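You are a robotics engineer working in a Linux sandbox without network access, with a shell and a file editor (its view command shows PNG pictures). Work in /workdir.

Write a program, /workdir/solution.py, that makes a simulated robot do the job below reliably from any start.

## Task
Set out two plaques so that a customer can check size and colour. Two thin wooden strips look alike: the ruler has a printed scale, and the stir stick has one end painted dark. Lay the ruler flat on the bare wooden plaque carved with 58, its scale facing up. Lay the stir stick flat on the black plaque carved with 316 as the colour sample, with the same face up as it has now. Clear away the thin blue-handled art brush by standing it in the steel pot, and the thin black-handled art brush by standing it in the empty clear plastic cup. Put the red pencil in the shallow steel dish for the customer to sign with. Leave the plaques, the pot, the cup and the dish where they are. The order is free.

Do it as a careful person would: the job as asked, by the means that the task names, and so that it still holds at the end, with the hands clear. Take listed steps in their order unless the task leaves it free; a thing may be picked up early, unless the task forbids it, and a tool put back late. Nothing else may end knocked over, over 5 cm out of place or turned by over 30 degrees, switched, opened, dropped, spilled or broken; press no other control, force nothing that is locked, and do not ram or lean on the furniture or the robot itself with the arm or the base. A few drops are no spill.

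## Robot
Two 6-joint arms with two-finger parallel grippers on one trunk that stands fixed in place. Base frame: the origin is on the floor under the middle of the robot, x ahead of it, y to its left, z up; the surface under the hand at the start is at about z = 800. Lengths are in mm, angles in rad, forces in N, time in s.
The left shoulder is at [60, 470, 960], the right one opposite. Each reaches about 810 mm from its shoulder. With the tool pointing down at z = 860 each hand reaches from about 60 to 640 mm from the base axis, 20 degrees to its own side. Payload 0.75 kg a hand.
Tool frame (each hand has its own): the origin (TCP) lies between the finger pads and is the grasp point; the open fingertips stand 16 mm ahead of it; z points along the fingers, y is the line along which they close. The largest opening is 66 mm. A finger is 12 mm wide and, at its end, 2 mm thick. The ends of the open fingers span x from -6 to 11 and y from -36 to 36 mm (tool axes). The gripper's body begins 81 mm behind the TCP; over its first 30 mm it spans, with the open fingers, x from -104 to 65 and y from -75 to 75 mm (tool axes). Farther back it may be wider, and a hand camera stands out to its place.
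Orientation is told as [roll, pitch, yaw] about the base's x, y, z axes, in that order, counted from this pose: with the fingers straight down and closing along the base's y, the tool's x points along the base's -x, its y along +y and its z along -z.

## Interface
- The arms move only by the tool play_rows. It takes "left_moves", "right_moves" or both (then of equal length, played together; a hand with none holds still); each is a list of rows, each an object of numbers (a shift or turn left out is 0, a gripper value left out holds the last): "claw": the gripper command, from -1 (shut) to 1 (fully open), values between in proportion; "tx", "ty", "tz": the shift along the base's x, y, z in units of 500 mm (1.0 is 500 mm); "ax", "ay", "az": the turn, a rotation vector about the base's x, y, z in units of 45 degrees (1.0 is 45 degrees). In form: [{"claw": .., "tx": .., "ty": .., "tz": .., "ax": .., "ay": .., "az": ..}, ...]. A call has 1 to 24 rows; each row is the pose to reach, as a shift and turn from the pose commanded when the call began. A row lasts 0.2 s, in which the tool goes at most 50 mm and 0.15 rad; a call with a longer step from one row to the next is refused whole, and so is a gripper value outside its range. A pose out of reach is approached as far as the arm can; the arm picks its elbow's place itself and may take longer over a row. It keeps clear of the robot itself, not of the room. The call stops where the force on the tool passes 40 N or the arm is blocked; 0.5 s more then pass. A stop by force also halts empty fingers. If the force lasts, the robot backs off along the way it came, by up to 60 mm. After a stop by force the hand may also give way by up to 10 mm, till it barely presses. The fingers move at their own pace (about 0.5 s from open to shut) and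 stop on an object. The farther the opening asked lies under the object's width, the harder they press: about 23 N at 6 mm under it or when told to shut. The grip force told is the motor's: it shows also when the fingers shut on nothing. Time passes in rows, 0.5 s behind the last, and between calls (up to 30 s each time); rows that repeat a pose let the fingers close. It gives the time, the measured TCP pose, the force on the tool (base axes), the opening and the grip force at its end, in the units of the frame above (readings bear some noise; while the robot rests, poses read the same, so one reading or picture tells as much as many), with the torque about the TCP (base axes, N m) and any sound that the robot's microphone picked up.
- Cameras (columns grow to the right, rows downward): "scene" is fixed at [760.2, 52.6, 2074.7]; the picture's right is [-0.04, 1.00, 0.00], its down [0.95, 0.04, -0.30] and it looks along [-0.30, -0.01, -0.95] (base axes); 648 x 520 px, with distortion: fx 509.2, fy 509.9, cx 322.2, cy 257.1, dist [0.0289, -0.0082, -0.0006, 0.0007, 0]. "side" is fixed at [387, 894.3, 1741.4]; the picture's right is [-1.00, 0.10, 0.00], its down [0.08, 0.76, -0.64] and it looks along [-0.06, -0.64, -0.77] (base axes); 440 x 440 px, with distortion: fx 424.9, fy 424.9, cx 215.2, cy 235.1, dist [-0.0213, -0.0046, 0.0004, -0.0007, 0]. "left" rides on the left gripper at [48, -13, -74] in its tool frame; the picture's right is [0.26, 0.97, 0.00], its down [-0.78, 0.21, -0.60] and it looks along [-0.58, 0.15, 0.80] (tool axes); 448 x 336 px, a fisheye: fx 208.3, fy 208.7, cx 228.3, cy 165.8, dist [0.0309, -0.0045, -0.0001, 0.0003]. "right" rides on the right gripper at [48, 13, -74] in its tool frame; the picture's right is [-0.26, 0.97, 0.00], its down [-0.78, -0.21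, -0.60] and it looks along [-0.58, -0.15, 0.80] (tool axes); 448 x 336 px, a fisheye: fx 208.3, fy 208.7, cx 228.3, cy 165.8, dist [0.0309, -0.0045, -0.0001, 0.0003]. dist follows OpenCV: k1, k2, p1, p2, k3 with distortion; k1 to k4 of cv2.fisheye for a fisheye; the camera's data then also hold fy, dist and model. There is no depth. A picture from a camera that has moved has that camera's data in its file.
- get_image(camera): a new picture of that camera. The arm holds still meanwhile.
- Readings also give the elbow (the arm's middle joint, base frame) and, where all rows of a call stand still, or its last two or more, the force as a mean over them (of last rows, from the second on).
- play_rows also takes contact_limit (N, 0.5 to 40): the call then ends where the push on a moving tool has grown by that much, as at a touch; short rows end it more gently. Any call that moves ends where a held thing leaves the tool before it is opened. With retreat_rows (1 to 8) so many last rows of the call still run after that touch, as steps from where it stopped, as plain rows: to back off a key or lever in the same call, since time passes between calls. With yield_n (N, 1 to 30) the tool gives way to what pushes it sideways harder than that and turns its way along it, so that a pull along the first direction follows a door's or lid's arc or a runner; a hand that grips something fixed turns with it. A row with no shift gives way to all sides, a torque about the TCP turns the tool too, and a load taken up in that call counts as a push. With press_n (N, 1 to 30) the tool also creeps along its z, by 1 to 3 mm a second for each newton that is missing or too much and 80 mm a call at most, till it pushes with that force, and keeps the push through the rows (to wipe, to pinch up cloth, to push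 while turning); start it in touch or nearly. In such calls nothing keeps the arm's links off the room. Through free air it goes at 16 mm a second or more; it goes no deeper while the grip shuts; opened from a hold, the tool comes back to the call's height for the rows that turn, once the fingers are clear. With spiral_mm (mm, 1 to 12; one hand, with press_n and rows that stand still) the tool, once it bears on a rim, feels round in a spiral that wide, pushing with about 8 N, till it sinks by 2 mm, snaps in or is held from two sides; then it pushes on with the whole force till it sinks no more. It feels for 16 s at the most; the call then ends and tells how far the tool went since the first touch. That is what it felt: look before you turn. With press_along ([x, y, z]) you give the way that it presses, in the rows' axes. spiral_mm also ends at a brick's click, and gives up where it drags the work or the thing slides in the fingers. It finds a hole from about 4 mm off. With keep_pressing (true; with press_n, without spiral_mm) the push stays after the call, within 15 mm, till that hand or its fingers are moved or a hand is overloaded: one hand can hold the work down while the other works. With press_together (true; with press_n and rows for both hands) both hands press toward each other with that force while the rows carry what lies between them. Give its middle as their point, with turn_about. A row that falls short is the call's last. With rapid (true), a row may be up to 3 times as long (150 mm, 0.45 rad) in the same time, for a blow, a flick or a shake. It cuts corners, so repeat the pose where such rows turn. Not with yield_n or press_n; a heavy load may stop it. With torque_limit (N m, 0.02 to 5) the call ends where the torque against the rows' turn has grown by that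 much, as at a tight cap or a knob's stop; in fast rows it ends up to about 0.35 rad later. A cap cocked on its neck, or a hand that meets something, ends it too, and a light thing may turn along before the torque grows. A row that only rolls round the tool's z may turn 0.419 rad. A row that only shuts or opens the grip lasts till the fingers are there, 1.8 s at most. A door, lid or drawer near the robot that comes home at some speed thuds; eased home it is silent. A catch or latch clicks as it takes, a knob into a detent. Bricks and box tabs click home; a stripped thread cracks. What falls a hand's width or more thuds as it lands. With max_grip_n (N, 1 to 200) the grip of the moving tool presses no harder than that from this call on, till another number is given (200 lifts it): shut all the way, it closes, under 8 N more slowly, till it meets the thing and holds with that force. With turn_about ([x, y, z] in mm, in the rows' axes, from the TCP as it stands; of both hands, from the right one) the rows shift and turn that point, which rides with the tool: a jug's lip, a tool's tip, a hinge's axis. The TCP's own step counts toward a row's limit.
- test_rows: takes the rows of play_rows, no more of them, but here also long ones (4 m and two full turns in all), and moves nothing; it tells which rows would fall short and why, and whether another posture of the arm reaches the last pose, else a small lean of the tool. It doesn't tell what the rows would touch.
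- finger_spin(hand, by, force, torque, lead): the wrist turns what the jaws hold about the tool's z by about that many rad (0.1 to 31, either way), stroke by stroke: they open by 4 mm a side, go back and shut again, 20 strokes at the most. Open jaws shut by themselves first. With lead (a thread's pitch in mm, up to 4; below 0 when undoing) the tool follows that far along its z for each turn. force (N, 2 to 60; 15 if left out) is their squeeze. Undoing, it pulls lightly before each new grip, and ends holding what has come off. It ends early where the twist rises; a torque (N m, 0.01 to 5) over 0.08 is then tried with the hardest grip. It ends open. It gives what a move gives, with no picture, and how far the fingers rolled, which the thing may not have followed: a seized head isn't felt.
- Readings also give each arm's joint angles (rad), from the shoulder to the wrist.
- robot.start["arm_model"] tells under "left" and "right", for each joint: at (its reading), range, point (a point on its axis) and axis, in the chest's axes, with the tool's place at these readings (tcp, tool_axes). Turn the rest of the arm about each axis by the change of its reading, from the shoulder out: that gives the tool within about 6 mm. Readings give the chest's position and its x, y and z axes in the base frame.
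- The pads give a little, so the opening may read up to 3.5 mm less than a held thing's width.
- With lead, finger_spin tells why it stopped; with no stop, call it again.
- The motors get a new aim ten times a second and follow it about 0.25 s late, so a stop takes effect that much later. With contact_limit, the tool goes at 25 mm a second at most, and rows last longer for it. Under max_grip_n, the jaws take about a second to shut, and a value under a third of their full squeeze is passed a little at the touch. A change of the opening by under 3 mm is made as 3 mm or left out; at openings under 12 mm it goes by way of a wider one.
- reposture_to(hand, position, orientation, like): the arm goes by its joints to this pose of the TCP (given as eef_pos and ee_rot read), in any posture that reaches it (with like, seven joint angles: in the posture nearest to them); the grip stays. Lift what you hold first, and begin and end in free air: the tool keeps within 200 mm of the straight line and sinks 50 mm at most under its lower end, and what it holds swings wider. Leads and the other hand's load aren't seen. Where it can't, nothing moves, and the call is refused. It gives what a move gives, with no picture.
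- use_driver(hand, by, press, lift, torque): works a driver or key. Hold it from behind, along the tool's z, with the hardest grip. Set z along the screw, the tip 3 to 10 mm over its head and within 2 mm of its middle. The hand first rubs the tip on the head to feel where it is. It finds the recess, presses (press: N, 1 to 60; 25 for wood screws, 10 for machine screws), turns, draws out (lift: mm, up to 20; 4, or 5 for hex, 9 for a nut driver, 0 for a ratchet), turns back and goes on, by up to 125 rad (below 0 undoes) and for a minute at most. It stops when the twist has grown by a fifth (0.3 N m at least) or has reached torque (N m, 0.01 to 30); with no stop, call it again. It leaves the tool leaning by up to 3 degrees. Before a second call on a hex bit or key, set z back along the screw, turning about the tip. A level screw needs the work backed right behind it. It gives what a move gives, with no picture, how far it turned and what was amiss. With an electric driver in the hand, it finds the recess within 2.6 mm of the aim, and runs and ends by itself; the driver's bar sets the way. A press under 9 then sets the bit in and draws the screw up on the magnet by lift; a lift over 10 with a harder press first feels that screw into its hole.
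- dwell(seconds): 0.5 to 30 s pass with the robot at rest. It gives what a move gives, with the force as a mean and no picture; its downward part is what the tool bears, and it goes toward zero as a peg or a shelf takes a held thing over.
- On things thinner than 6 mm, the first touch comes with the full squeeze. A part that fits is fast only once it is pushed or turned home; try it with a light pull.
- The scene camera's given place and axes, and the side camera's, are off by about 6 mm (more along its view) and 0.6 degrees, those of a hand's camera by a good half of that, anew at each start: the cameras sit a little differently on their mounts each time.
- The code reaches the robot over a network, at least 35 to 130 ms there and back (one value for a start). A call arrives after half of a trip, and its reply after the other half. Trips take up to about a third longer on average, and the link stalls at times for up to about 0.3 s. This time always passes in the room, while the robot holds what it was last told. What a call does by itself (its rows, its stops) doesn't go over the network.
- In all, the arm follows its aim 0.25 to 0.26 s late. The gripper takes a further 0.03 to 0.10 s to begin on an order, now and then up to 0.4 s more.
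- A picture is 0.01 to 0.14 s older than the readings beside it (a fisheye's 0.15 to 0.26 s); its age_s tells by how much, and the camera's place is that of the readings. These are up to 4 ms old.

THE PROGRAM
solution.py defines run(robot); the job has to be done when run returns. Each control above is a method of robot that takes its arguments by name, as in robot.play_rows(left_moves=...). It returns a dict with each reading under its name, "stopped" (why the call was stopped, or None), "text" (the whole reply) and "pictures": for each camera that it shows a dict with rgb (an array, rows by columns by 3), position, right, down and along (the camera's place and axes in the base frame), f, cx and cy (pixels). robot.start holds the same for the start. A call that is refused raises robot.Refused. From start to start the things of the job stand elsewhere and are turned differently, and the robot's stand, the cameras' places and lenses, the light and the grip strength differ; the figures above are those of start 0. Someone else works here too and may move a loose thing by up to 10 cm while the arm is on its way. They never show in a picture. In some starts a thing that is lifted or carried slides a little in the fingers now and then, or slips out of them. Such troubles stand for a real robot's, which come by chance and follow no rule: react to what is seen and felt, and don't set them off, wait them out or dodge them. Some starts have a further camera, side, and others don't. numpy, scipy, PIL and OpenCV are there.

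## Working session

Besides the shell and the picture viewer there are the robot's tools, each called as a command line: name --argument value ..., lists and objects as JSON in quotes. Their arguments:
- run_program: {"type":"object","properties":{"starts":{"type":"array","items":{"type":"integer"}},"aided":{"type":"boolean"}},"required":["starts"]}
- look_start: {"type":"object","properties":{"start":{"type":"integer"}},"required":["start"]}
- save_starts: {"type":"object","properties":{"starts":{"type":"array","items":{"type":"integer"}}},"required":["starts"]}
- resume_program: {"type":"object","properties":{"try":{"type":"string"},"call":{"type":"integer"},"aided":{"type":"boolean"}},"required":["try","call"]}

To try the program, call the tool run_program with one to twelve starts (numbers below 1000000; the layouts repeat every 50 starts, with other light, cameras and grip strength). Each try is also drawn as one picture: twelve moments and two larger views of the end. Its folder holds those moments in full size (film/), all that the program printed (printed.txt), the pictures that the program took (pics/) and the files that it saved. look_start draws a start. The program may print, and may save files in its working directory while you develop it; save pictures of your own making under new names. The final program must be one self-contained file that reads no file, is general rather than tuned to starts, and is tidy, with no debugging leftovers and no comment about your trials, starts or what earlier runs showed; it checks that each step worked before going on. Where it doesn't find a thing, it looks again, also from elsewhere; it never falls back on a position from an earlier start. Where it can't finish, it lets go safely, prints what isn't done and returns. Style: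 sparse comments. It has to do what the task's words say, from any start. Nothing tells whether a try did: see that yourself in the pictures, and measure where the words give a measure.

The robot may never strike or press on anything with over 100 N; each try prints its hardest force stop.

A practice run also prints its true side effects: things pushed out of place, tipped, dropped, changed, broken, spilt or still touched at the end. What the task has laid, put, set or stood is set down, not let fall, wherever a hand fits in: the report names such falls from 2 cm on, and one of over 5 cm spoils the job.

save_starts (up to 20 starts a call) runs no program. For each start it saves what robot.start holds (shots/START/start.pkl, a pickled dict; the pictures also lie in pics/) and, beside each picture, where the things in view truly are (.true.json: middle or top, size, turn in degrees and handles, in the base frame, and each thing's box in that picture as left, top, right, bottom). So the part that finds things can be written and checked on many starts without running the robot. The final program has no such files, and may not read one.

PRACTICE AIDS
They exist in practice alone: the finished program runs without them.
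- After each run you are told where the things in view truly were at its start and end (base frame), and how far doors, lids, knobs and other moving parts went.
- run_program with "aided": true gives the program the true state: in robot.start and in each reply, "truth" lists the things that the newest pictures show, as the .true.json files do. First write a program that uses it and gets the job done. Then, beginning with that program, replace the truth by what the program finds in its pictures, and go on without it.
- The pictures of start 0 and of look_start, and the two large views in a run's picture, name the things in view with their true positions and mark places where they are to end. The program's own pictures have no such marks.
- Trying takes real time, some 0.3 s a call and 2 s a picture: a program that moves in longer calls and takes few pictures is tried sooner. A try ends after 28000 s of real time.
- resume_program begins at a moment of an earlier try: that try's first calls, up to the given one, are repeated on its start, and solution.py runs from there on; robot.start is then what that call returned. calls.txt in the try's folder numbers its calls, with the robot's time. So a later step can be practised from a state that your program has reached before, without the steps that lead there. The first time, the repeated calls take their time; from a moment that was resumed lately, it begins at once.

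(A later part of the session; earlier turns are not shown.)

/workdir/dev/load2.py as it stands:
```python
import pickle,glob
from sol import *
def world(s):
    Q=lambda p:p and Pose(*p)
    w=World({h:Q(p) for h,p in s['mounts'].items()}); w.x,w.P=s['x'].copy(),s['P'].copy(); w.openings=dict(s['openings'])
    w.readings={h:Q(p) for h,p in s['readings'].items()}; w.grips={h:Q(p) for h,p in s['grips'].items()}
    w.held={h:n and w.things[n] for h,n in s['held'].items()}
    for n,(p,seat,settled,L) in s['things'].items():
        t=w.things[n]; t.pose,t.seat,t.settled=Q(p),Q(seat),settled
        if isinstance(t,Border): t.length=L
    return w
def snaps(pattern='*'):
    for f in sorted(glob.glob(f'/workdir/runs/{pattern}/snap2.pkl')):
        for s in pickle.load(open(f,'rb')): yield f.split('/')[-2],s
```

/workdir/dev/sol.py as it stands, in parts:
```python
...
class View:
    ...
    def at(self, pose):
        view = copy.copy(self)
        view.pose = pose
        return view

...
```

View /workdir/view/h.png

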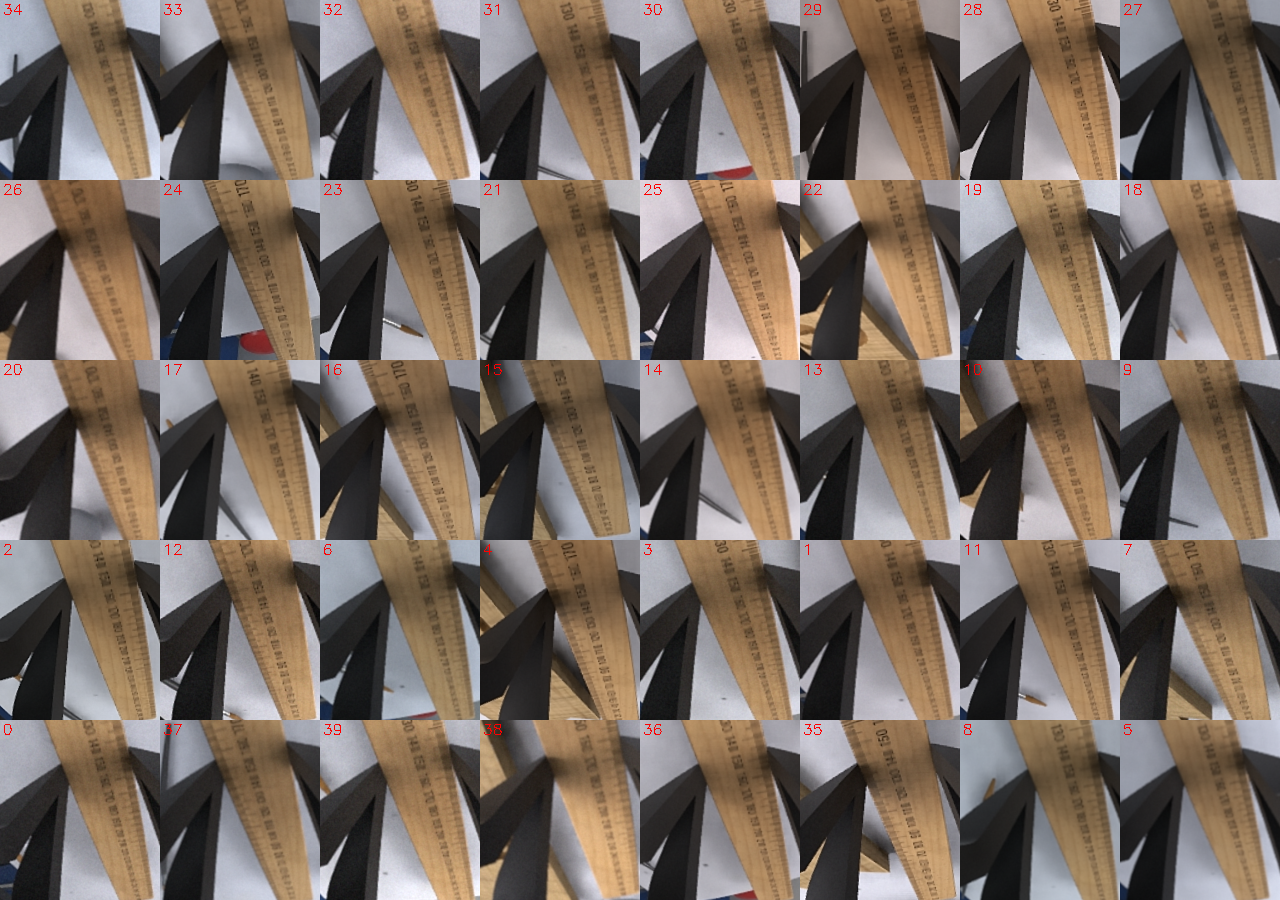

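run_program --starts '[85,86,87,88,89,101,102,104,105,107,108,110]' --aided true

```text
start 85: the program ran to its end; ended at 229 s after 149 calls; force stops 0; side effects: none; picture: runs/021_start85/film.png
truly, at the start (base frame, mm): ruler middle [420.0, -370.0, 801.0], turned -90.0 degrees; bare plaque middle [592.0, -417.0, 809.0], turned 114.0 degrees; stir stick middle [430.0, 115.0, 802.0], turned -89.0 degrees; black plaque middle [560.0, 111.0, 809.0], turned -90.0 degrees; art brush middle [290.0, 238.0, 805.0], turned 117.0 degrees; brush pot middle [450.0, -110.0, 852.0], turned -90.0 degrees; art brush middle [350.0, -488.0, 805.0], turned -114.0 degrees; mixing cup middle [278.0, -202.0, 843.0], turned 98.0 degrees; pencil middle [312.0, -34.0, 804.0], turned 50.0 degrees; steel parts dish middle [410.0, 449.0, 820.0], turned 166.0 degrees
truly, at the end (base frame, mm): ruler middle [596.0, -424.0, 821.0], turned -66.0 degrees; bare plaque middle [592.0, -417.0, 809.0], turned 114.0 degrees; stir stick middle [562.0, 133.0, 821.0], turned -90.0 degrees; black plaque middle [560.0, 111.0, 809.0], turned -90.0 degrees; art brush middle [471.0, -127.0, 899.0], turned -33.0 degrees; brush pot middle [450.0, -110.0, 852.0], turned -90.0 degrees; art brush middle [284.0, -243.0, 890.0], turned -81.0 degrees; mixing cup middle [278.0, -202.0, 843.0], turned 98.0 degrees; pencil middle [401.0, 482.0, 833.0], turned 105.0 degrees; steel parts dish middle [410.0, 449.0, 820.0], turned 166.0 degrees

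start 86: the program ran to its end; ended at 284 s after 178 calls; force stops 1, the hardest at 40 N; side effects: none; picture: runs/021_start86/film.png
truly, at the start (base frame, mm): ruler middle [480.0, -497.0, 801.0], turned -103.0 degrees; bare plaque middle [610.0, -350.0, 809.0], turned -90.0 degrees; stir stick middle [469.0, 95.0, 802.0], turned 71.0 degrees; black plaque middle [610.0, 111.0, 809.0], turned -90.0 degrees; art brush middle [429.0, 340.0, 805.0], turned -153.0 degrees; brush pot middle [500.0, -110.0, 852.0], turned -90.0 degrees; art brush middle [329.0, -480.0, 805.0], turned 98.0 degrees; mixing cup middle [380.0, -190.0, 843.0], turned -90.0 degrees; pencil middle [311.0, -45.0, 804.0], turned 99.0 degrees; steel parts dish middle [504.0, 514.0, 820.0], turned -90.0 degrees
truly, at the end (base frame, mm): ruler middle [609.0, -344.0, 821.0], turned -90.0 degrees; bare plaque middle [610.0, -350.0, 809.0], turned -90.0 degrees; stir stick middle [602.0, 135.0, 821.0], turned 90.0 degrees; black plaque middle [610.0, 111.0, 809.0], turned -90.0 degrees; art brush middle [526.0, -115.0, 899.0], turned -17.0 degrees; brush pot middle [500.0, -110.0, 852.0], turned -90.0 degrees; art brush middle [340.0, -182.0, 890.0], turned 168.0 degrees; mixing cup middle [381.0, -190.0, 843.0], turned -90.0 degrees; pencil middle [464.0, 524.0, 834.0], turned 165.0 degrees; steel parts dish middle [504.0, 514.0, 820.0], turned -90.0 degrees
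truly, parts that move: right table drawer slides from 0 (shut) to 320 (open) mm: 0 at the start, 0 to 0 on the way, 0 at the end; middle table drawer slides from 0 (shut) to 320 (open) mm: 0 at the start, 0 to 0 on the way, 0 at the end
Trying again: the stir stick slipped out of the fingers.
Trying again: the pencil is not where it was.

start 87: the program ran to its end; ended at 243 s after 150 calls; force stops 0; side effects: none; picture: runs/021_start87/film.png
truly, at the start (base frame, mm): ruler middle [489.0, -380.0, 801.0], turned 96.0 degrees; bare plaque middle [628.0, -343.0, 809.0], turned 86.0 degrees; stir stick middle [468.0, 162.0, 802.0], turned -98.0 degrees; black plaque middle [610.0, 161.0, 809.0], turned -90.0 degrees; art brush middle [352.0, 333.0, 805.0], turned -94.0 degrees; brush pot middle [500.0, -60.0, 852.0], turned -90.0 degrees; art brush middle [387.0, -462.0, 805.0], turned -116.0 degrees; mixing cup middle [361.0, -146.0, 843.0], turned 169.0 degrees; pencil middle [375.0, 10.0, 804.0], turned -111.0 degrees; steel parts dish middle [496.0, 508.0, 820.0], turned 114.0 degrees; right table drawer middle [511.0, -205.0, 701.0], slid to 0.0 (shut 0.0, open 320.0)
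truly, at the end (base frame, mm): ruler middle [617.0, -349.0, 821.0], turned 86.0 degrees; bare plaque middle [628.0, -343.0, 809.0], turned 86.0 degrees; stir stick middle [600.0, 176.0, 821.0], turned -90.0 degrees; black plaque middle [610.0, 161.0, 809.0], turned -90.0 degrees; art brush middle [521.0, -75.0, 899.0], turned -34.0 degrees; brush pot middle [500.0, -60.0, 852.0], turned -90.0 degrees; art brush middle [371.0, -186.0, 891.0], turned -76.0 degrees; mixing cup middle [361.0, -146.0, 843.0], turned 169.0 degrees; pencil middle [476.0, 544.0, 834.0], turned -61.0 degrees; steel parts dish middle [496.0, 508.0, 820.0], turned 114.0 degrees
truly, parts that move: right table drawer slides from 0 (shut) to 320 (open) mm: 0 at the start, 0 to 0 on the way, 0 at the end; middle table drawer slides from 0 (shut) to 320 (open) mm: 0 at the start, 0 to 0 on the way, 0 at the end
Trying again: the stir stick slipped out of the fingers.
Trying again: the black brush is not where it was.

start 88: the program ran to its end; ended at 237 s after 153 calls; force stops 0; side effects: none; picture: runs/021_start88/film.png
truly, at the start (base frame, mm): ruler middle [452.0, -426.0, 801.0], turned 92.0 degrees; bare plaque middle [560.0, -400.0, 809.0], turned -90.0 degrees; stir stick middle [420.0, 90.0, 802.0], turned -90.0 degrees; black plaque middle [560.0, 61.0, 809.0], turned -90.0 degrees; art brush middle [360.0, 119.0, 805.0], turned 88.0 degrees; brush pot middle [450.0, -160.0, 852.0], turned -90.0 degrees; art brush middle [406.0, -570.0, 805.0], turned -87.0 degrees; mixing cup middle [332.0, -262.0, 843.0], turned -71.0 degrees; pencil middle [260.0, 25.0, 804.0], turned -91.0 degrees; steel parts dish middle [383.0, 443.0, 820.0], turned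 130.0 degrees
truly, at the end (base frame, mm): ruler middle [560.0, -398.0, 821.0], turned 90.0 degrees; bare plaque middle [560.0, -400.0, 809.0], turned -90.0 degrees; stir stick middle [549.0, 79.0, 821.0], turned -90.0 degrees; black plaque middle [560.0, 61.0, 809.0], turned -90.0 degrees; art brush middle [471.0, -177.0, 899.0], turned -39.0 degrees; brush pot middle [450.0, -160.0, 852.0], turned -90.0 degrees; art brush middle [327.0, -303.0, 890.0], turned -96.0 degrees; mixing cup middle [332.0, -261.0, 843.0], turned -71.0 degrees; pencil middle [348.0, 462.0, 834.0], turned -29.0 degrees; steel parts dish middle [383.0, 443.0, 820.0], turned 130.0 degrees

start 89: the program ran to its end; ended at 195 s after 133 calls; force stops 0; side effects: none; picture: runs/021_start89/film.png
truly, at the start (base frame, mm): ruler middle [453.0, -509.0, 801.0], turned -82.0 degrees; bare plaque middle [587.0, -403.0, 809.0], turned -95.0 degrees; stir stick middle [470.0, 90.0, 802.0], turned -90.0 degrees; black plaque middle [610.0, 61.0, 809.0], turned -90.0 degrees; art brush middle [423.0, 155.0, 805.0], turned -101.0 degrees; brush pot middle [463.0, -109.0, 852.0], turned -5.0 degrees; art brush middle [343.0, -438.0, 805.0], turned -67.0 degrees; mixing cup middle [330.0, -166.0, 843.0], turned -97.0 degrees; pencil middle [327.0, 30.0, 804.0], turned -63.0 degrees; steel parts dish middle [489.0, 445.0, 820.0], turned -41.0 degrees
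truly, at the end (base frame, mm): ruler middle [587.0, -400.0, 821.0], turned -95.0 degrees; bare plaque middle [587.0, -403.0, 809.0], turned -95.0 degrees; stir stick middle [600.0, 85.0, 821.0], turned -90.0 degrees; black plaque middle [610.0, 61.0, 809.0], turned -90.0 degrees; art brush middle [469.0, -134.0, 899.0], turned -77.0 degrees; brush pot middle [463.0, -109.0, 852.0], turned -5.0 degrees; art brush middle [344.0, -204.0, 890.0], turned -71.0 degrees; mixing cup middle [330.0, -165.0, 843.0], turned -97.0 degrees; pencil middle [451.0, 447.0, 833.0], turned 0.0 degrees; steel parts dish middle [489.0, 445.0, 820.0], turned -41.0 degrees
truly, parts that move: right table drawer slides from 0 (shut) to 320 (open) mm: 0 at the start, 0 to 0 on the way, 0 at the end; middle table drawer slides from 0 (shut) to 320 (open) mm: 0 at the start, 0 to 0 on the way, 0 at the end

start 101: the program ran to its end; ended at 459 s after 270 calls; force stops 0; side effects: none; picture: runs/021_start101/film.png
truly, at the start (base frame, mm): ruler middle [392.0, -379.0, 801.0], turned -91.0 degrees; bare plaque middle [625.0, -351.0, 809.0], turned 80.0 degrees; stir stick middle [436.0, 154.0, 802.0], turned -92.0 degrees; black plaque middle [560.0, 161.0, 809.0], turned -90.0 degrees; art brush middle [274.0, 302.0, 805.0], turned 100.0 degrees; brush pot middle [437.0, -78.0, 852.0], turned 82.0 degrees; art brush middle [285.0, -327.0, 805.0], turned -113.0 degrees; mixing cup middle [309.0, -94.0, 843.0], turned 126.0 degrees; pencil middle [306.0, 145.0, 804.0], turned 0.0 degrees; steel parts dish middle [430.0, 591.0, 820.0], turned 45.0 degrees
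truly, at the end (base frame, mm): ruler middle [610.0, -355.0, 821.0], turned 80.0 degrees; bare plaque middle [621.0, -351.0, 809.0], turned 80.0 degrees; stir stick middle [554.0, 159.0, 821.0], turned -90.0 degrees; black plaque middle [560.0, 161.0, 809.0], turned -90.0 degrees; art brush middle [445.0, -103.0, 899.0], turned -72.0 degrees; brush pot middle [437.0, -78.0, 852.0], turned 82.0 degrees; art brush middle [280.0, -325.0, 805.0], turned -113.0 degrees; mixing cup middle [309.0, -94.0, 843.0], turned 126.0 degrees; pencil middle [420.0, 558.0, 832.0], turned 73.0 degrees; steel parts dish middle [430.0, 591.0, 820.0], turned 45.0 degrees
Trying again: the ruler has shifted in the fingers.
Trying again: the ruler has shifted in the fingers.
Trying again: the pencil is not where it was.
Trying again: the black brush has shifted in the fingers.
Trying again: the black brush is not where it was.
Trying again: the black brush is not where it was.
Trying again: the black brush has shifted in the fingers.
Trying again: the black brush is not where it was.
Trying again: the black brush is not where it was.
Trying again: the black brush is not where it was.
Not done: the black brush is not in its place at the cup.

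start 102: the program ran to its end; ended at 295 s after 196 calls; force stops 0; side effects: none; picture: runs/021_start102/film.png
truly, at the start (base frame, mm): ruler middle [470.0, -370.0, 801.0], turned -90.0 degrees; bare plaque middle [604.0, -397.0, 809.0], turned 95.0 degrees; stir stick middle [470.0, 140.0, 802.0], turned -90.0 degrees; black plaque middle [610.0, 111.0, 809.0], turned -90.0 degrees; art brush middle [386.0, 316.0, 805.0], turned 80.0 degrees; brush pot middle [500.0, -110.0, 852.0], turned -90.0 degrees; art brush middle [383.0, -545.0, 805.0], turned 105.0 degrees; mixing cup middle [347.0, -189.0, 843.0], turned -9.0 degrees; pencil middle [395.0, -30.0, 804.0], turned -58.0 degrees; steel parts dish middle [439.0, 521.0, 820.0], turned -95.0 degrees; right table drawer middle [511.0, -255.0, 701.0], slid to 0.0 (shut 0.0, open 320.0)
truly, at the end (base frame, mm): ruler middle [605.0, -388.0, 821.0], turned -85.0 degrees; bare plaque middle [604.0, -397.0, 809.0], turned 95.0 degrees; stir stick middle [604.0, 131.0, 821.0], turned -90.0 degrees; black plaque middle [610.0, 111.0, 809.0], turned -90.0 degrees; art brush middle [527.0, -115.0, 898.0], turned -15.0 degrees; brush pot middle [500.0, -110.0, 852.0], turned -90.0 degrees; art brush middle [308.0, -178.0, 890.0], turned 166.0 degrees; mixing cup middle [347.0, -189.0, 843.0], turned -9.0 degrees; pencil middle [407.0, 520.0, 832.0], turned 0.0 degrees; steel parts dish middle [439.0, 521.0, 820.0], turned -95.0 degrees
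truly, parts that move: right table drawer slides from 0 (shut) to 320 (open) mm: 0 at the start, 0 to 0 on the way, 0 at the end; middle table drawer slides from 0 (shut) to 320 (open) mm: 0 at the start, 0 to 0 on the way, 0 at the end
Trying again: the blue brush is not where it was.

start 104: the program ran to its end; ended at 219 s after 151 calls; force stops 1, the hardest at 40 N; side effects: none; picture: runs/021_start104/film.png
truly, at the start (base frame, mm): ruler middle [420.0, -370.0, 801.0], turned -90.0 degrees; bare plaque middle [590.0, -432.0, 809.0], turned 101.0 degrees; stir stick middle [444.0, 107.0, 802.0], turned -93.0 degrees; black plaque middle [560.0, 111.0, 809.0], turned -90.0 degrees; art brush middle [279.0, 216.0, 805.0], turned -63.0 degrees; brush pot middle [440.0, -145.0, 852.0], turned -1.0 degrees; art brush middle [298.0, -467.0, 805.0], turned 125.0 degrees; mixing cup middle [286.0, -192.0, 843.0], turned 141.0 degrees; pencil middle [373.0, -1.0, 804.0], turned 63.0 degrees; steel parts dish middle [451.0, 517.0, 820.0], turned -133.0 degrees
truly, at the end (base frame, mm): ruler middle [588.0, -426.0, 821.0], turned -79.0 degrees; bare plaque middle [590.0, -432.0, 809.0], turned 101.0 degrees; stir stick middle [549.0, 114.0, 821.0], turned -90.0 degrees; black plaque middle [560.0, 111.0, 809.0], turned -90.0 degrees; art brush middle [464.0, -157.0, 899.0], turned -29.0 degrees; brush pot middle [440.0, -145.0, 852.0], turned -1.0 degrees; art brush middle [252.0, -169.0, 890.0], turned 145.0 degrees; mixing cup middle [286.0, -192.0, 843.0], turned 141.0 degrees; pencil middle [432.0, 544.0, 832.0], turned 120.0 degrees; steel parts dish middle [451.0, 517.0, 820.0], turned -133.0 degrees

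start 105: the program ran to its end; ended at 205 s after 139 calls; force stops 0; side effects: none; picture: runs/021_start105/film.png
truly, at the start (base frame, mm): ruler middle [420.0, -420.0, 801.0], turned -90.0 degrees; bare plaque middle [616.0, -455.0, 809.0], turned 83.0 degrees; stir stick middle [420.0, 90.0, 802.0], turned -90.0 degrees; black plaque middle [565.0, 38.0, 809.0], turned -86.0 degrees; art brush middle [287.0, 184.0, 805.0], turned -61.0 degrees; brush pot middle [421.0, -122.0, 852.0], turned -62.0 degrees; art brush middle [312.0, -415.0, 805.0], turned 106.0 degrees; mixing cup middle [290.0, -194.0, 843.0], turned 124.0 degrees; pencil middle [309.0, 6.0, 804.0], turned -32.0 degrees; steel parts dish middle [413.0, 456.0, 820.0], turned -53.0 degrees
truly, at the end (base frame, mm): ruler middle [618.0, -447.0, 821.0], turned -97.0 degrees; bare plaque middle [616.0, -455.0, 809.0], turned 83.0 degrees; stir stick middle [555.0, 60.0, 821.0], turned -86.0 degrees; black plaque middle [565.0, 38.0, 809.0], turned -86.0 degrees; art brush middle [442.0, -138.0, 899.0], turned -31.0 degrees; brush pot middle [421.0, -122.0, 852.0], turned -62.0 degrees; art brush middle [251.0, -183.0, 891.0], turned 165.0 degrees; mixing cup middle [290.0, -194.0, 843.0], turned 124.0 degrees; pencil middle [386.0, 442.0, 831.0], turned 30.0 degrees; steel parts dish middle [413.0, 456.0, 820.0], turned -53.0 degrees

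start 107: the program ran to its end; ended at 230 s after 151 calls; force stops 0; side effects: none; picture: runs/021_start107/film.png
truly, at the start (base frame, mm): ruler middle [420.0, -420.0, 801.0], turned -90.0 degrees; bare plaque middle [567.0, -428.0, 809.0], turned -78.0 degrees; stir stick middle [420.0, 90.0, 802.0], turned -90.0 degrees; black plaque middle [560.0, 60.0, 809.0], turned -90.0 degrees; art brush middle [339.0, 248.0, 805.0], turned -84.0 degrees; brush pot middle [426.0, -121.0, 852.0], turned 168.0 degrees; art brush middle [362.0, -460.0, 805.0], turned 93.0 degrees; mixing cup middle [335.0, -254.0, 843.0], turned -65.0 degrees; pencil middle [321.0, 13.0, 804.0], turned 99.0 degrees; steel parts dish middle [466.0, 416.0, 820.0], turned -85.0 degrees
truly, at the end (base frame, mm): ruler middle [565.0, -422.0, 821.0], turned -77.0 degrees; bare plaque middle [567.0, -428.0, 809.0], turned -78.0 degrees; stir stick middle [551.0, 83.0, 821.0], turned -90.0 degrees; black plaque middle [560.0, 60.0, 809.0], turned -90.0 degrees; art brush middle [447.0, -138.0, 899.0], turned -34.0 degrees; brush pot middle [426.0, -121.0, 852.0], turned 168.0 degrees; art brush middle [295.0, -245.0, 890.0], turned 167.0 degrees; mixing cup middle [335.0, -254.0, 843.0], turned -65.0 degrees; pencil middle [439.0, 434.0, 832.0], turned 149.0 degrees; steel parts dish middle [466.0, 416.0, 820.0], turned -85.0 degrees

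start 108: the program ran to its end; ended at 243 s after 147 calls; force stops 0; side effects: none; picture: runs/021_start108/film.png
truly, at the start (base frame, mm): ruler middle [433.0, -404.0, 801.0], turned -90.0 degrees; bare plaque middle [558.0, -408.0, 809.0], turned 87.0 degrees; stir stick middle [406.0, 99.0, 802.0], turned -100.0 degrees; black plaque middle [560.0, 61.0, 809.0], turned -90.0 degrees; art brush middle [325.0, 268.0, 805.0], turned -100.0 degrees; brush pot middle [430.0, -123.0, 852.0], turned -167.0 degrees; art brush middle [306.0, -498.0, 805.0], turned 50.0 degrees; mixing cup middle [330.0, -265.0, 843.0], turned 115.0 degrees; pencil middle [261.0, -60.0, 804.0], turned 79.0 degrees; steel parts dish middle [467.0, 493.0, 820.0], turned 120.0 degrees
truly, at the end (base frame, mm): ruler middle [558.0, -409.0, 821.0], turned -93.0 degrees; bare plaque middle [558.0, -408.0, 809.0], turned 87.0 degrees; stir stick middle [550.0, 85.0, 821.0], turned -90.0 degrees; black plaque middle [560.0, 61.0, 809.0], turned -90.0 degrees; art brush middle [453.0, -136.0, 899.0], turned -32.0 degrees; brush pot middle [430.0, -123.0, 852.0], turned -167.0 degrees; art brush middle [291.0, -274.0, 890.0], turned -166.0 degrees; mixing cup middle [331.0, -265.0, 843.0], turned 115.0 degrees; pencil middle [433.0, 512.0, 834.0], turned 150.0 degrees; steel parts dish middle [467.0, 493.0, 820.0], turned 120.0 degrees
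Trying again: the ruler is not where it was.

start 110: the program ran to its end; ended at 190 s after 123 calls; force stops 0; side effects: none; picture: runs/021_start110/film.png
truly, at the start (base frame, mm): ruler middle [420.0, -320.0, 801.0], turned -90.0 degrees; bare plaque middle [539.0, -408.0, 809.0], turned 88.0 degrees; stir stick middle [420.0, 190.0, 802.0], turned -90.0 degrees; black plaque middle [560.0, 161.0, 809.0], turned -90.0 degrees; art brush middle [338.0, 251.0, 805.0], turned -86.0 degrees; brush pot middle [434.0, -42.0, 852.0], turned 13.0 degrees; art brush middle [373.0, -335.0, 805.0], turned -81.0 degrees; mixing cup middle [282.0, -110.0, 843.0], turned 163.0 degrees; pencil middle [276.0, 138.0, 804.0], turned -92.0 degrees; steel parts dish middle [374.0, 500.0, 820.0], turned 135.0 degrees
truly, at the end (base frame, mm): ruler middle [538.0, -422.0, 821.0], turned -93.0 degrees; bare plaque middle [539.0, -408.0, 809.0], turned 88.0 degrees; stir stick middle [550.0, 160.0, 821.0], turned -90.0 degrees; black plaque middle [560.0, 161.0, 809.0], turned -90.0 degrees; art brush middle [434.0, -68.0, 899.0], turned -89.0 degrees; brush pot middle [434.0, -42.0, 852.0], turned 13.0 degrees; art brush middle [300.0, -146.0, 890.0], turned -62.0 degrees; mixing cup middle [282.0, -109.0, 843.0], turned 163.0 degrees; pencil middle [340.0, 518.0, 833.0], turned -31.0 degrees; steel parts dish middle [374.0, 500.0, 820.0], turned 135.0 degrees
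```

```bash
cd /workdir/runs; grep -nE "SETBACK|PICK|DELIVER" 021_start101/log.txt | cut -c1-130; echo; grep -B4 "SETBACK" 021_start101/log.txt | grep -E "look|SETBACK" | cut -c1-260
```

```text
10:[3] PICK ruler>bare plaque right cost 1 spot 0 pitch 0 flip 1 goal [ 0.  10.  24.4]
26:[17] DELIVER ruler>bare plaque right cost 1 spot 1 pitch -0 flip 1 goal [ 0.   0.  24.4]
29:[20] SETBACK the ruler has shifted in the fingers
31:[21] SETBACK the ruler slipped out of the fingers
38:[23] PICK ruler>bare plaque right cost 3 spot -15 pitch 0 flip 1 goal [ 0.   0.  24.4]
55:[38] DELIVER ruler>bare plaque right cost 1 spot -16 pitch 0 flip 1 goal [ 0.   0.  24.4]
58:[41] SETBACK the ruler has shifted in the fingers
72:[54] PICK ruler>bare plaque right cost 3 spot -30 pitch 0 flip 1 goal [ 0.   0.  24.4]
88:[68] DELIVER ruler>bare plaque right cost 1 spot -28 pitch -0 flip 1 goal [ 0.  10.  24.4]
101:[78] PICK stir stick>black plaque left cost 2 spot -15 pitch 0 flip 1 goal [ 0. 10. 24.]
122:[97] DELIVER stir stick>black plaque left cost 2 spot -16 pitch -0 flip 1 goal [ 0. 10. 24.]
137:[109] PICK pencil>dish left cost 0 spot 12 pitch 0 flip 1 goal [-11.2 -41.6  36.6]
143:[114] SETBACK the pencil is not where it was
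151:[118] PICK pencil>dish left cost 0 spot 12 pitch 0 flip 1 goal [-11.2 -41.6  36.6]
171:[135] DELIVER pencil>dish left cost 0 spot 11 pitch 1 flip 1 goal [-11.2 -41.6  36.6]
189:[148] PICK blue brush>pot left cost 8 spot 15 pitch 0 flip 1 goal [  7.7 -28.9 108.6]
203:[159] DELIVER blue brush>pot left cost 8 spot 15 pitch 0 flip 1 goal [  7.7 -28.9 108.6]
221:[175] PICK black brush>cup right cost 1 spot 15 pitch 0 flip 1 goal [ 23.1 -40.  101. ]
235:[186] DELIVER black brush>cup right cost 1 spot 15 pitch 0 flip 1 goal [ 23.1 -40.  101. ]
238:[189] SETBACK the black brush has shifted in the fingers
251:[199] PICK black brush>cup right cost 1 spot 15 pitch 0 flip 1 goal [ 23.1 -40.  101. ]
257:[204] SETBACK the black brush is not where it was
266:[208] PICK black brush>cup right cost 3 spot 15 pitch 10 flip 1 goal [ 23.1 -40.  101. ]
272:[213] SETBACK the black brush is not where it was
278:[217] PICK black brush>cup right cost 3 spot 15 pitch -10 flip 1 goal [ 11.9 -44.6 101. ]
292:[228] DELIVER black brush>cup right cost 1 spot 14 pitch -10 flip 1 goal [ 11.9 -44.6 101. ]
295:[231] SETBACK the black brush has shifted in the fingers
308:[241] PICK black brush>cup right cost 4 spot 15 pitch 0 flip 1 goal [ 23.1 -40.  101. ]
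314:[246] SETBACK the black brush is not where it was
320:[250] PICK black brush>cup right cost 4 spot 15 pitch 0 flip 1 goal [ 23.1 -40.  101. ]
326:[255] SETBACK the black brush is not where it was
332:[259] PICK black brush>cup right cost 4 spot 15 pitch -10 flip 1 goal [ 11.9 -44.6 101. ]
340:[266] SETBACK the black brush is not where it was

[17] look right all:95/95 ruler:42/42 barepla:4/4 blackbr:32/32 e:3/3 nearedg:9/9 sideedg:9/9  dr [-0.5 -0.  -0.3][-0. -0.  0.] grip [-0.8  0.3 -0.7][-4.9  0.4 -0. ] est-true [  7.7 -19.2   0.3] tilt 1/0 yaw 90/-91.0
[20] look right all:72/81 ruler:34/42 e:0/5 barepla:38/39  dr [ 3.3 -2.  -1.1][ 0.2 -0.3  0. ] grip [-0.7  0.3 -0.8][-4.7  0.3 -0. ] est-true [ 9.1 -3.6 -0.4] tilt -0/12 yaw -99/80.0
[20] SETBACK the ruler has shifted in the fingers
[21] SETBACK the ruler slipped out of the fingers
[38] look right all:88/90 ruler:39/41 barepla:33/33 blackbr:7/7 nearedg:1/1 sideedg:8/8  dr [-0.1  0.1 -0.4][-0.   0.1 -0.1] grip [-0.5  0.3  0.4][-5.8 -0.   0.1] est-true [  5.8 -18.9  -1.3] tilt -0/0 yaw 77/76.0
[41] look right all:61/78 ruler:25/41 e:0/5 barepla:35/36  dr [ 1.4 -0.5 -0.7][ 0.1 -0.1  0. ] grip [-0.6  0.2  1. ][-6.2 -0.8  0.1] est-true [ 8.3 -1.4 -0.1] tilt -1/13 yaw -99/-99.0
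[41] SETBACK the ruler has shifted in the fingers
[111] look left all:149/157 bluebru:61/62 e:8/9 pencil:44/44 e:6/6 cup:31/38 nearedg:12/12  dl [ 1.7 -3.4 -0.4][-0.2  0.2  0.3]
[114] look left all:12/59 pencil:0/47 e:0/6 cup:8/8 nearedg:4/4  dl [ 0.7  0.1 -0.6][0.1 0.1 0.1]
[114] SETBACK the pencil is not where it was
[186] look right all:11/18 barepla:6/6 blackpl:1/1 blackbr:4/11 e:0/3  dr [-0.   0.  -0.2][-0.   0.1 -0. ] grip [-0.1  0.2  0.5][-3.2 -0.4  0.2] est-true [  0.5 -19.1  -1.5] tilt -0/10 yaw -112/-113.0
[189] look right all:86/92 barepla:43/43 blackbr:5/11 e:0/3 nearedg:12/12 sideedg:25/25  dr [ 1.5 -2.3  3.2][-0.6 -0.2 -0.3] grip [-0.1  0.2  0.4][-3.1 -0.2  0.2] est-true [ 11.3 -17.   14.4] tilt 55/54 yaw -61/-62.0
[189] SETBACK the black brush has shifted in the fingers
[201] look right all:79/87 barepla:20/20 blackpl:8/9 blackbr:39/46 e:2/6 nearedg:12/12  dr [-0.4 -1.5  0.4][-0.1 -0.1 -0.1]
[204] look right all:38/52 blackpl:2/3 blackbr:36/49 e:0/6  dr [ 0.1 -0.  -0.5][-0.1  0.  -0. ]
[204] SETBACK the black brush is not where it was
[210] look right all:66/76 barepla:18/18 blackpl:6/7 blackbr:31/41 e:3/6 nearedg:10/10  dr [-0.3 -0.6  1.5][-0.1 -0.1 -0.1]
[213] look right all:49/63 blackbr:42/56 e:0/6 nearedg:7/7  dr [ 0.8 -0.  -0.2][-0.  -0.  -0.1]
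[213] SETBACK the black brush is not where it was
[228] look right all:11/18 barepla:7/7 blackbr:4/11 e:0/3  dr [-0.1  0.  -0.3][ 0.   0.1 -0. ] grip [0.5 0.2 0.5][-2.  -0.4  0.2] est-true [  0.3 -19.6  -1.9] tilt -0/24 yaw -111/-113.0
[231] look right all:82/89 barepla:57/57 blackbr:4/11 e:0/3 nearedg:16/16 sideedg:6/6  dr [-1.  -1.1  1.2][-0.4 -0.3 -0.2] grip [0.6 0.2 0.6][-1.8 -0.5  0.2] est-true [  7.3 -17.4  12.1] tilt 55/57 yaw -76/-77.0
[231] SETBACK the black brush has shifted in the fingers
[243] look right all:77/83 barepla:20/20 blackpl:8/9 blackbr:38/44 e:3/6 nearedg:11/11  dr [-0.1 -0.6  0.2][ 0.  -0.1 -0.1]
[246] look right all:37/50 blackpl:3/4 blackbr:34/46 e:0/6  dr [ 0.1 -0.  -0.4][-0.1 -0.   0. ]
[246] SETBACK the black brush is not where it was
[252] look right all:70/77 barepla:20/20 blackpl:9/9 blackbr:41/47 e:3/6  dr [-0.2 -0.6 -0.2][-0.  -0.1 -0. ]
[255] look right all:46/58 blackpl:3/4 blackbr:42/53 e:1/6  dr [ 0.1 -0.2 -0.5][-0.1  0.  -0. ]
[255] SETBACK the black brush is not where it was
[264] look right all:29/40 blackpl:1/2 blackbr:28/38 e:1/3  dr [ 0.3 -0.  -0.2][-0.1  0.   0. ]
[266] look right all:38/54 barepla:0/1 blackpl:1/2 blackbr:37/51 e:0/6  dr [ 0.   0.  -0.4][ 0.  0. -0.]
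[266] SETBACK the black brush is not where it was
```

```bash
cd /workdir/dev; cat m.py; sed -n '221,238p' ../runs/021_start101/log.txt | cut -c1-250; python m.py 021_start101 640 177 180 182 186 189 204
```

```text
import pickle,sys,cv2,numpy as np
st,calls,ims=pickle.load(open('/workdir/runs/'+sys.argv[1]+'/calls.pkl','rb')); out=[]
W=int(sys.argv[2])
for a in sys.argv[3:]:
    raw=a.endswith('r'); i=int(a.rstrip('r'))
    im=list(calls[i-1][2]['pictures'].values())[0]['rgb'][...,::-1] if raw or i not in ims else cv2.imdecode(ims[i],1)
    im=cv2.resize(im,(W,W*3//4),interpolation=cv2.INTER_AREA if im.shape[1]>W else cv2.INTER_CUBIC); cv2.putText(im,a,(4,16),0,.6,(0,255,255),2); out.append(im)
n=max(1,1344//W); out+=[out[0]*0]*(-len(out)%n)
cv2.imwrite('/workdir/view/h.png',np.vstack([np.hstack(out[i:i+n]) for i in range(0,len(out),n)]))
[175] PICK black brush>cup right cost 1 spot 15 pitch 0 flip 1 goal [ 23.1 -40.  101. ]
[176]  move r  [ 286. -357.  916.] err [-3.1 -1.   0.5] [-0.1  0.1  0.5] F [0.3, 1.8, 6.8] o 27.7 t 306.8
[177] look right all:70/80 barepla:19/19 blackpl:6/7 blackbr:33/41 e:3/6 nearedg:12/12  dr [-0.2 -1.2 -0.2][-0.3  0.3 -0.2]
[178]  move r  [ 281. -356.  851.] err [-0.1  0.7  0.2] [ 0.4 -0.1  0.2] F [2.0, -0.2, 7.1] o 27.7 t 309.2
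[179]  move r  [ 281. -356.  827.] err [ 0.4  0.7 -0.4] [0.  0.1 0. ] F [3.2, -0.1, 7.3] o 27.7 t 310.4
[180] look right all:41/54 blackpl:2/3 blackbr:32/44 e:2/6 nearedg:7/7  dr [ 0.9  0.1 -1. ][-0.1 -0.  -0.1]
[181]  move r  [ 280. -356.  818.] err [ 0.1 -0.3  0.4] [-0.1  0.  -0.1] F [3.9, -1.1, 7.1] o 27.7 t 312.0
[182]  press [272.1, -348.6, 817.2] [3.1, 0.4, 6.8] 27.7 313.4
[183]  press [272.1, -348.6, 817.1] [1.1, -2.4, 10.9] 27.7 314.9
[183]  touched [-0.5  0.  -2.8]
[184]  press [271.1, -348.1, 817.0] [0.3, 2.5, 0.1] 7.6 316.3
[184]  jaws 0 -> 7.6 32.9 [ 278.7 -355.5  813.4] 
[185]  move r  [ 279. -356.  848.] err [ 0.8 -0.1  0.5] [-0.  -0.4  0. ] F [-0.8, 0.0, -11.1] o 7.6 t 318.1
[186] look right all:11/18 barepla:6/6 blackpl:1/1 blackbr:4/11 e:0/3  dr [-0.   0.  -0.2][-0.   0.1 -0. ] grip [-0.1  0.2  0.5][-3.2 -0.4  0.2] est-true [  0.5 -19.1  -1.5] tilt -0/10 yaw -112/-113.0
[186] DELIVER black brush>cup right cost 1 spot 15 pitch 0 flip 1 goal [ 23.1 -40.  101. ]
[188]  move r  [ 341. -161. 1021.] err [0.2 0.1 2. ] [ 0.7  0.2 -0.4] F [-7.1, -17.8, -3.5] o 7.6 t 325.9
[189] look right all:86/92 barepla:43/43 blackbr:5/11 e:0/3 nearedg:12/12 sideedg:25/25  dr [ 1.5 -2.3  3.2][-0.6 -0.2 -0.3] grip [-0.1  0.2  0.4][-3.1 -0.2  0.2] est-true [ 11.3 -17.   14.4] tilt 55/54 yaw -61/-62.0
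[189] SETBACK the black brush has shifted in the fingersTraceback (most recent call last):
  File "/workdir/dev/m.py", line 6, in <module>
    im=list(calls[i-1][2]['pictures'].values())[0]['rgb'][...,::-1] if raw or i not in ims else cv2.imdecode(ims[i],1)
       ~~~~~~~~~~~~~~~~~~~~~~~~~~~~~~~~~~~~~~~~^^^
IndexError: list index out of range
```

View /workdir/view/h.png

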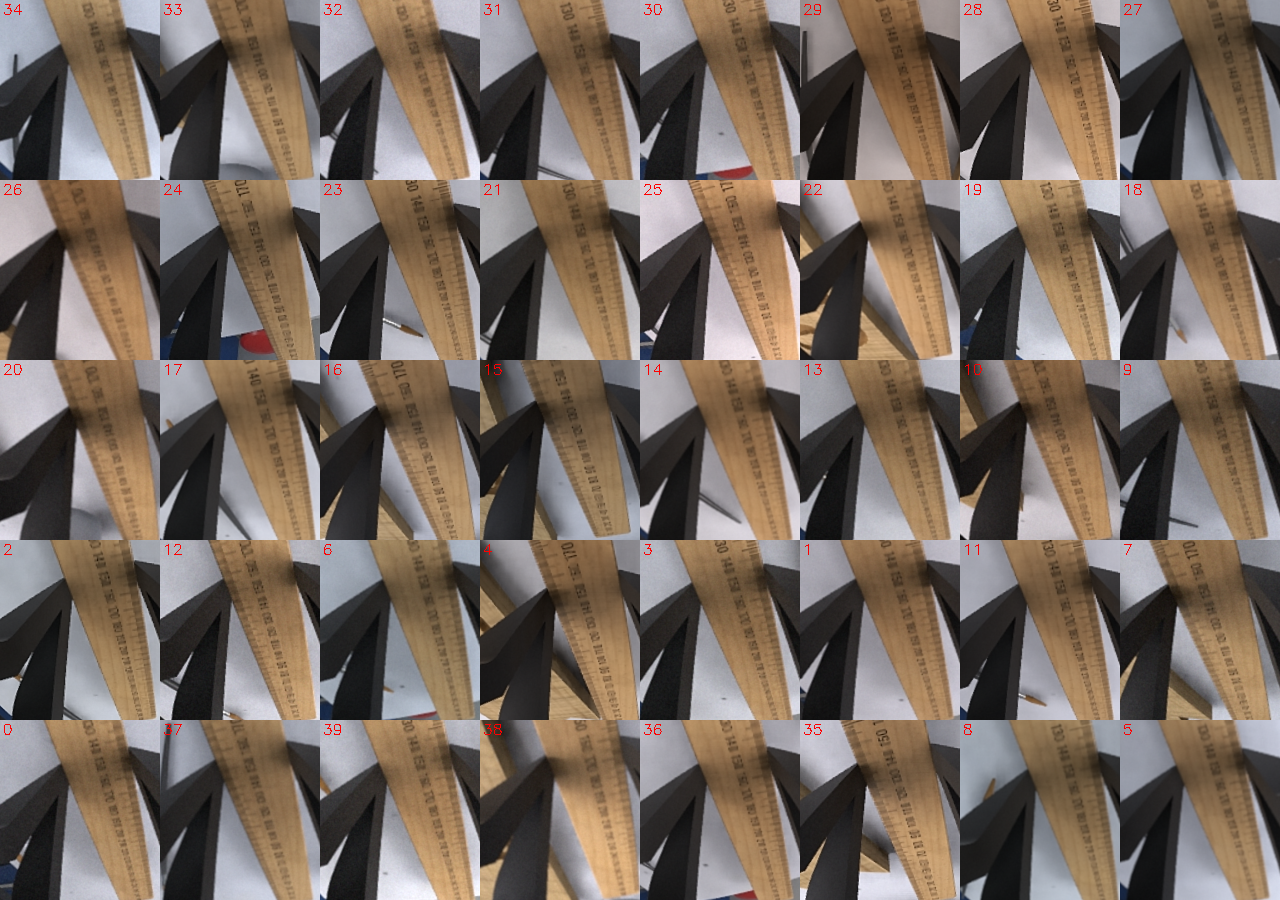

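```bash
cd /workdir/dev; python m.py 021_start101 660 177 180 186 204 17 20
```

```text
(no output)
```

View /workdir/view/h.png

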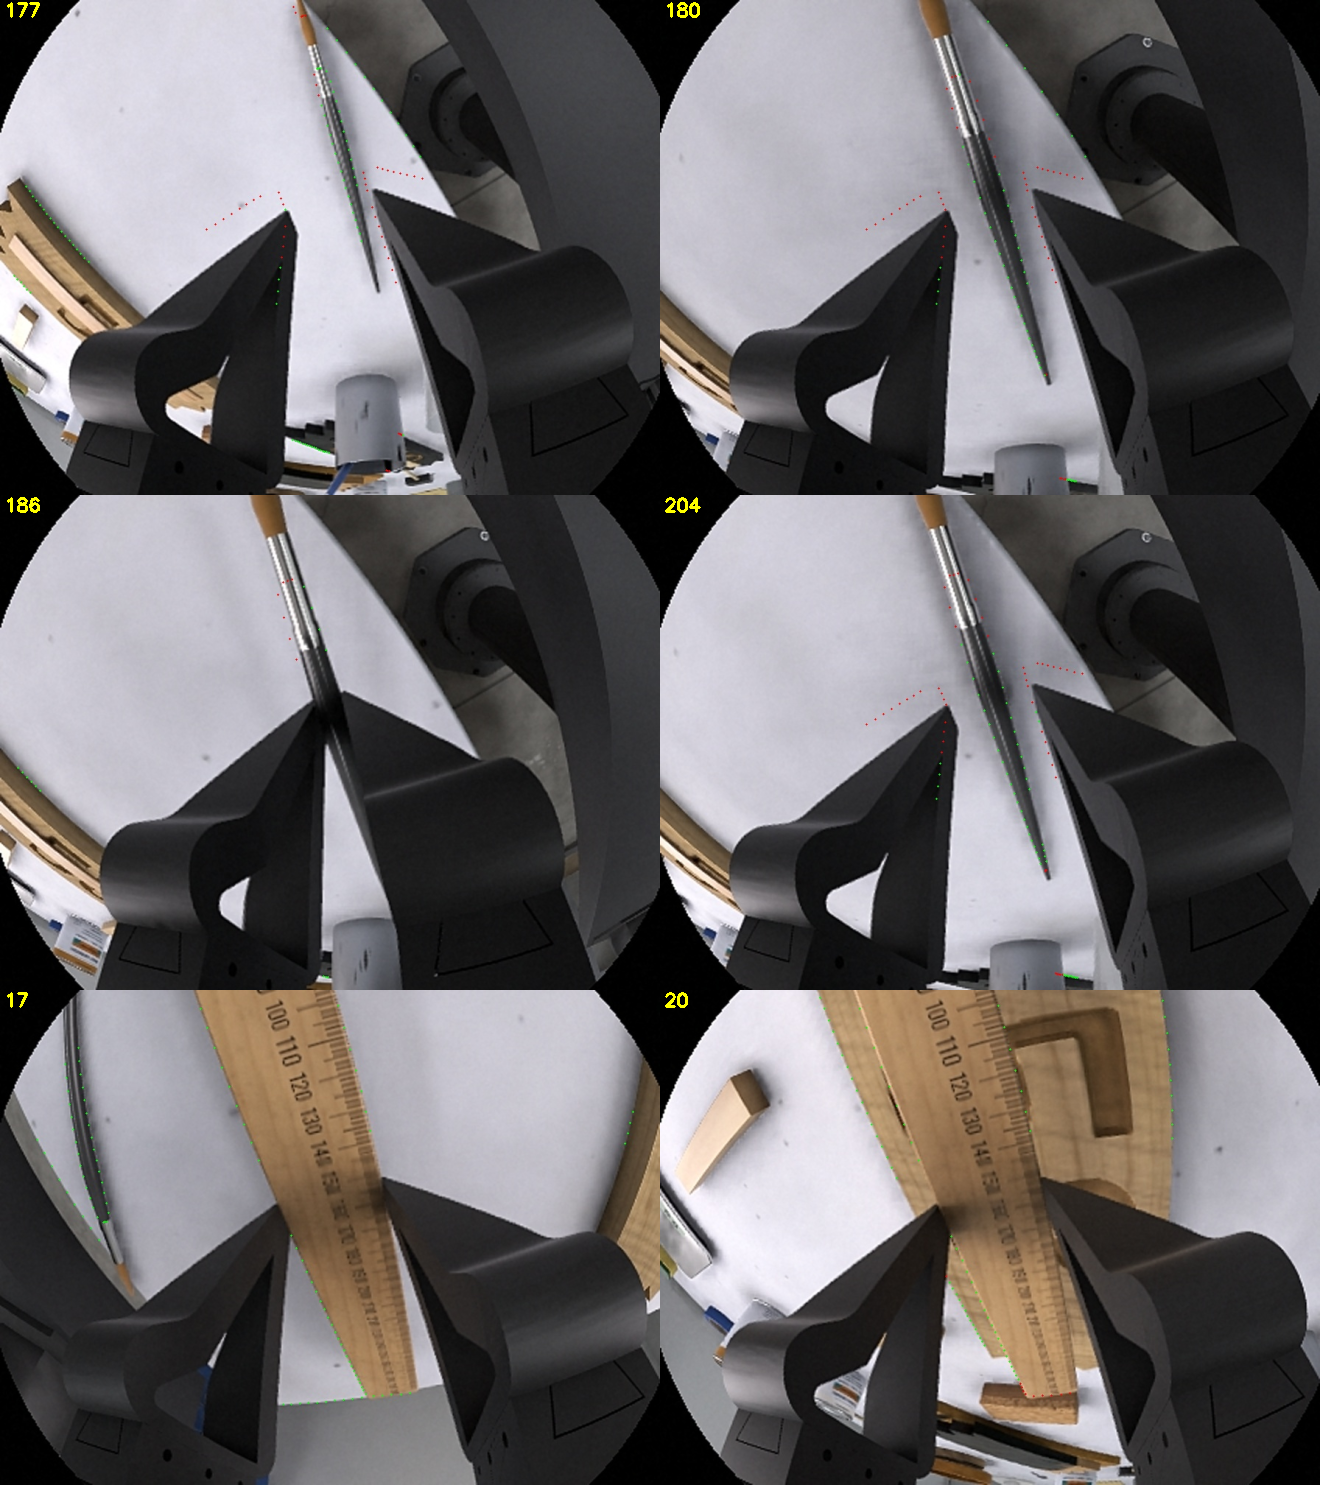

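```bash
cd /workdir/dev; export OMP_NUM_THREADS=1; python snap2.py 021_start101 | tail -1; sed -n '1,26p' ../runs/021_start101/log.txt | grep look | cut -c1-200; python - <<'EOF'
from load2 import *
np.set_printoptions(linewidth=200,precision=1,suppress=True)
for r,s in list(snaps('021_start101'))[:14]:
    w=world(s); m=w.x[w.at['right','mount']]; print(s['call'],s['cam'],m[:3],np.degrees(m[3:]),np.sqrt(np.diag(w.P)[w.at['right','mount']])[:3], s['openings'])
EOF
python m.py 021_start101 660 5 7
```

```text
021_start101 82 270 270
[3] look scene  
[3] look scene all:482/507 ruler:53/53 e:10/10 stirsti:55/55 e:8/8 barepla:32/48 blackpl:54/54 bluebru:40/40 e:9/9 blackbr:32/32 e:9/9 pencil:25/25 e:6/6 pot:18/21 cup:37/40 dish:40/43 nearedg:65/65 s
[6] look right all:178/178 ruler:67/67 e:5/5 barepla:36/36 blackbr:42/42 e:6/6 nearedg:19/19 sideedg:14/14  dr [  9.  -12.7  -2.5][-4.4 -0.1 -1.6]
[8] look right all:170/170 ruler:77/77 e:5/5 barepla:17/17 blackbr:45/45 e:6/6 nearedg:15/15 sideedg:16/16  dr [ 0.2 -1.1  0. ][ 0.   0.  -0.1]
[11] look right all:123/123 ruler:72/72 e:5/5 blackbr:26/26 e:3/3 nearedg:6/6 sideedg:19/19  dr [ 0.8 -0.6 -0. ][ 0.  -0.1 -0. ]
[17] look right all:95/95 ruler:42/42 barepla:4/4 blackbr:32/32 e:3/3 nearedg:9/9 sideedg:9/9  dr [-0.5 -0.  -0.3][-0. -0.  0.] grip [-0.8  0.3 -0.7][-4.9  0.4 -0. ] est-true [  7.7 -19.2   0.3] tilt 
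3 scene [0. 0. 0.] [0. 0. 0.] [3.2 3.2 3.2] {'left': 65.9, 'right': 65.9}
3 scene [0. 0. 0.] [0. 0. 0.] [3.2 3.2 3.2] {'left': 65.9, 'right': 65.9}
6 right [0. 0. 0.] [0. 0. 0.] [3.2 3.2 3.2] {'left': 65.9, 'right': 50.0}
8 right [-2.6  3.4  1.6] [ 0. -0.  0.] [0.4 0.3 1. ] {'left': 65.9, 'right': 50.0}
11 right [-2.6  3.4  1.5] [ 0. -0.  0.] [0.3 0.3 0.8] {'left': 65.9, 'right': 50.0}
17 right [-2.6  3.4  1.5] [ 0.  -0.1  0. ] [0.3 0.3 0.7] {'left': 65.9, 'right': 32.8}
20 right [-2.5  3.4  2. ] [ 0.1 -0.1 -0.1] [0.3 0.3 0.6] {'left': 65.9, 'right': 32.8}
23 scene [-2.4  3.5  2.3] [ 0.2 -0.1 -0.1] [0.3 0.3 0.6] {'left': 65.9, 'right': 65.9}
23 scene [-2.4  3.5  2.3] [ 0.2 -0.1 -0.1] [0.3 0.3 0.6] {'left': 65.9, 'right': 65.9}
26 right [-2.4  3.5  2.3] [ 0.2 -0.1 -0.1] [0.3 0.3 0.6] {'left': 65.9, 'right': 50.0}
30 right [-2.3  3.5  2.4] [ 0.2 -0.1 -0.1] [0.2 0.3 0.4] {'left': 65.9, 'right': 50.0}
32 right [-2.3  3.5  2.3] [ 0.2 -0.1 -0.1] [0.2 0.3 0.4] {'left': 65.9, 'right': 50.0}
38 right [-2.3  3.5  2.4] [ 0.2 -0.1 -0.1] [0.2 0.3 0.4] {'left': 65.9, 'right': 32.8}
41 right [-2.3  3.4  2.4] [ 0.2 -0.1 -0.1] [0.2 0.3 0.4] {'left': 65.9, 'right': 32.8}Traceback (most recent call last):
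  File "/workdir/dev/m.py", line 6, in <module>
    im=list(calls[i-1][2]['pictures'].values())[0]['rgb'][...,::-1] if raw or i not in ims else cv2.imdecode(ims[i],1)
       ~~~~~~~~~~~~~~~~~~~~~~~~~~~~~~~~~~~~~~~~^^^
IndexError: list index out of range
```

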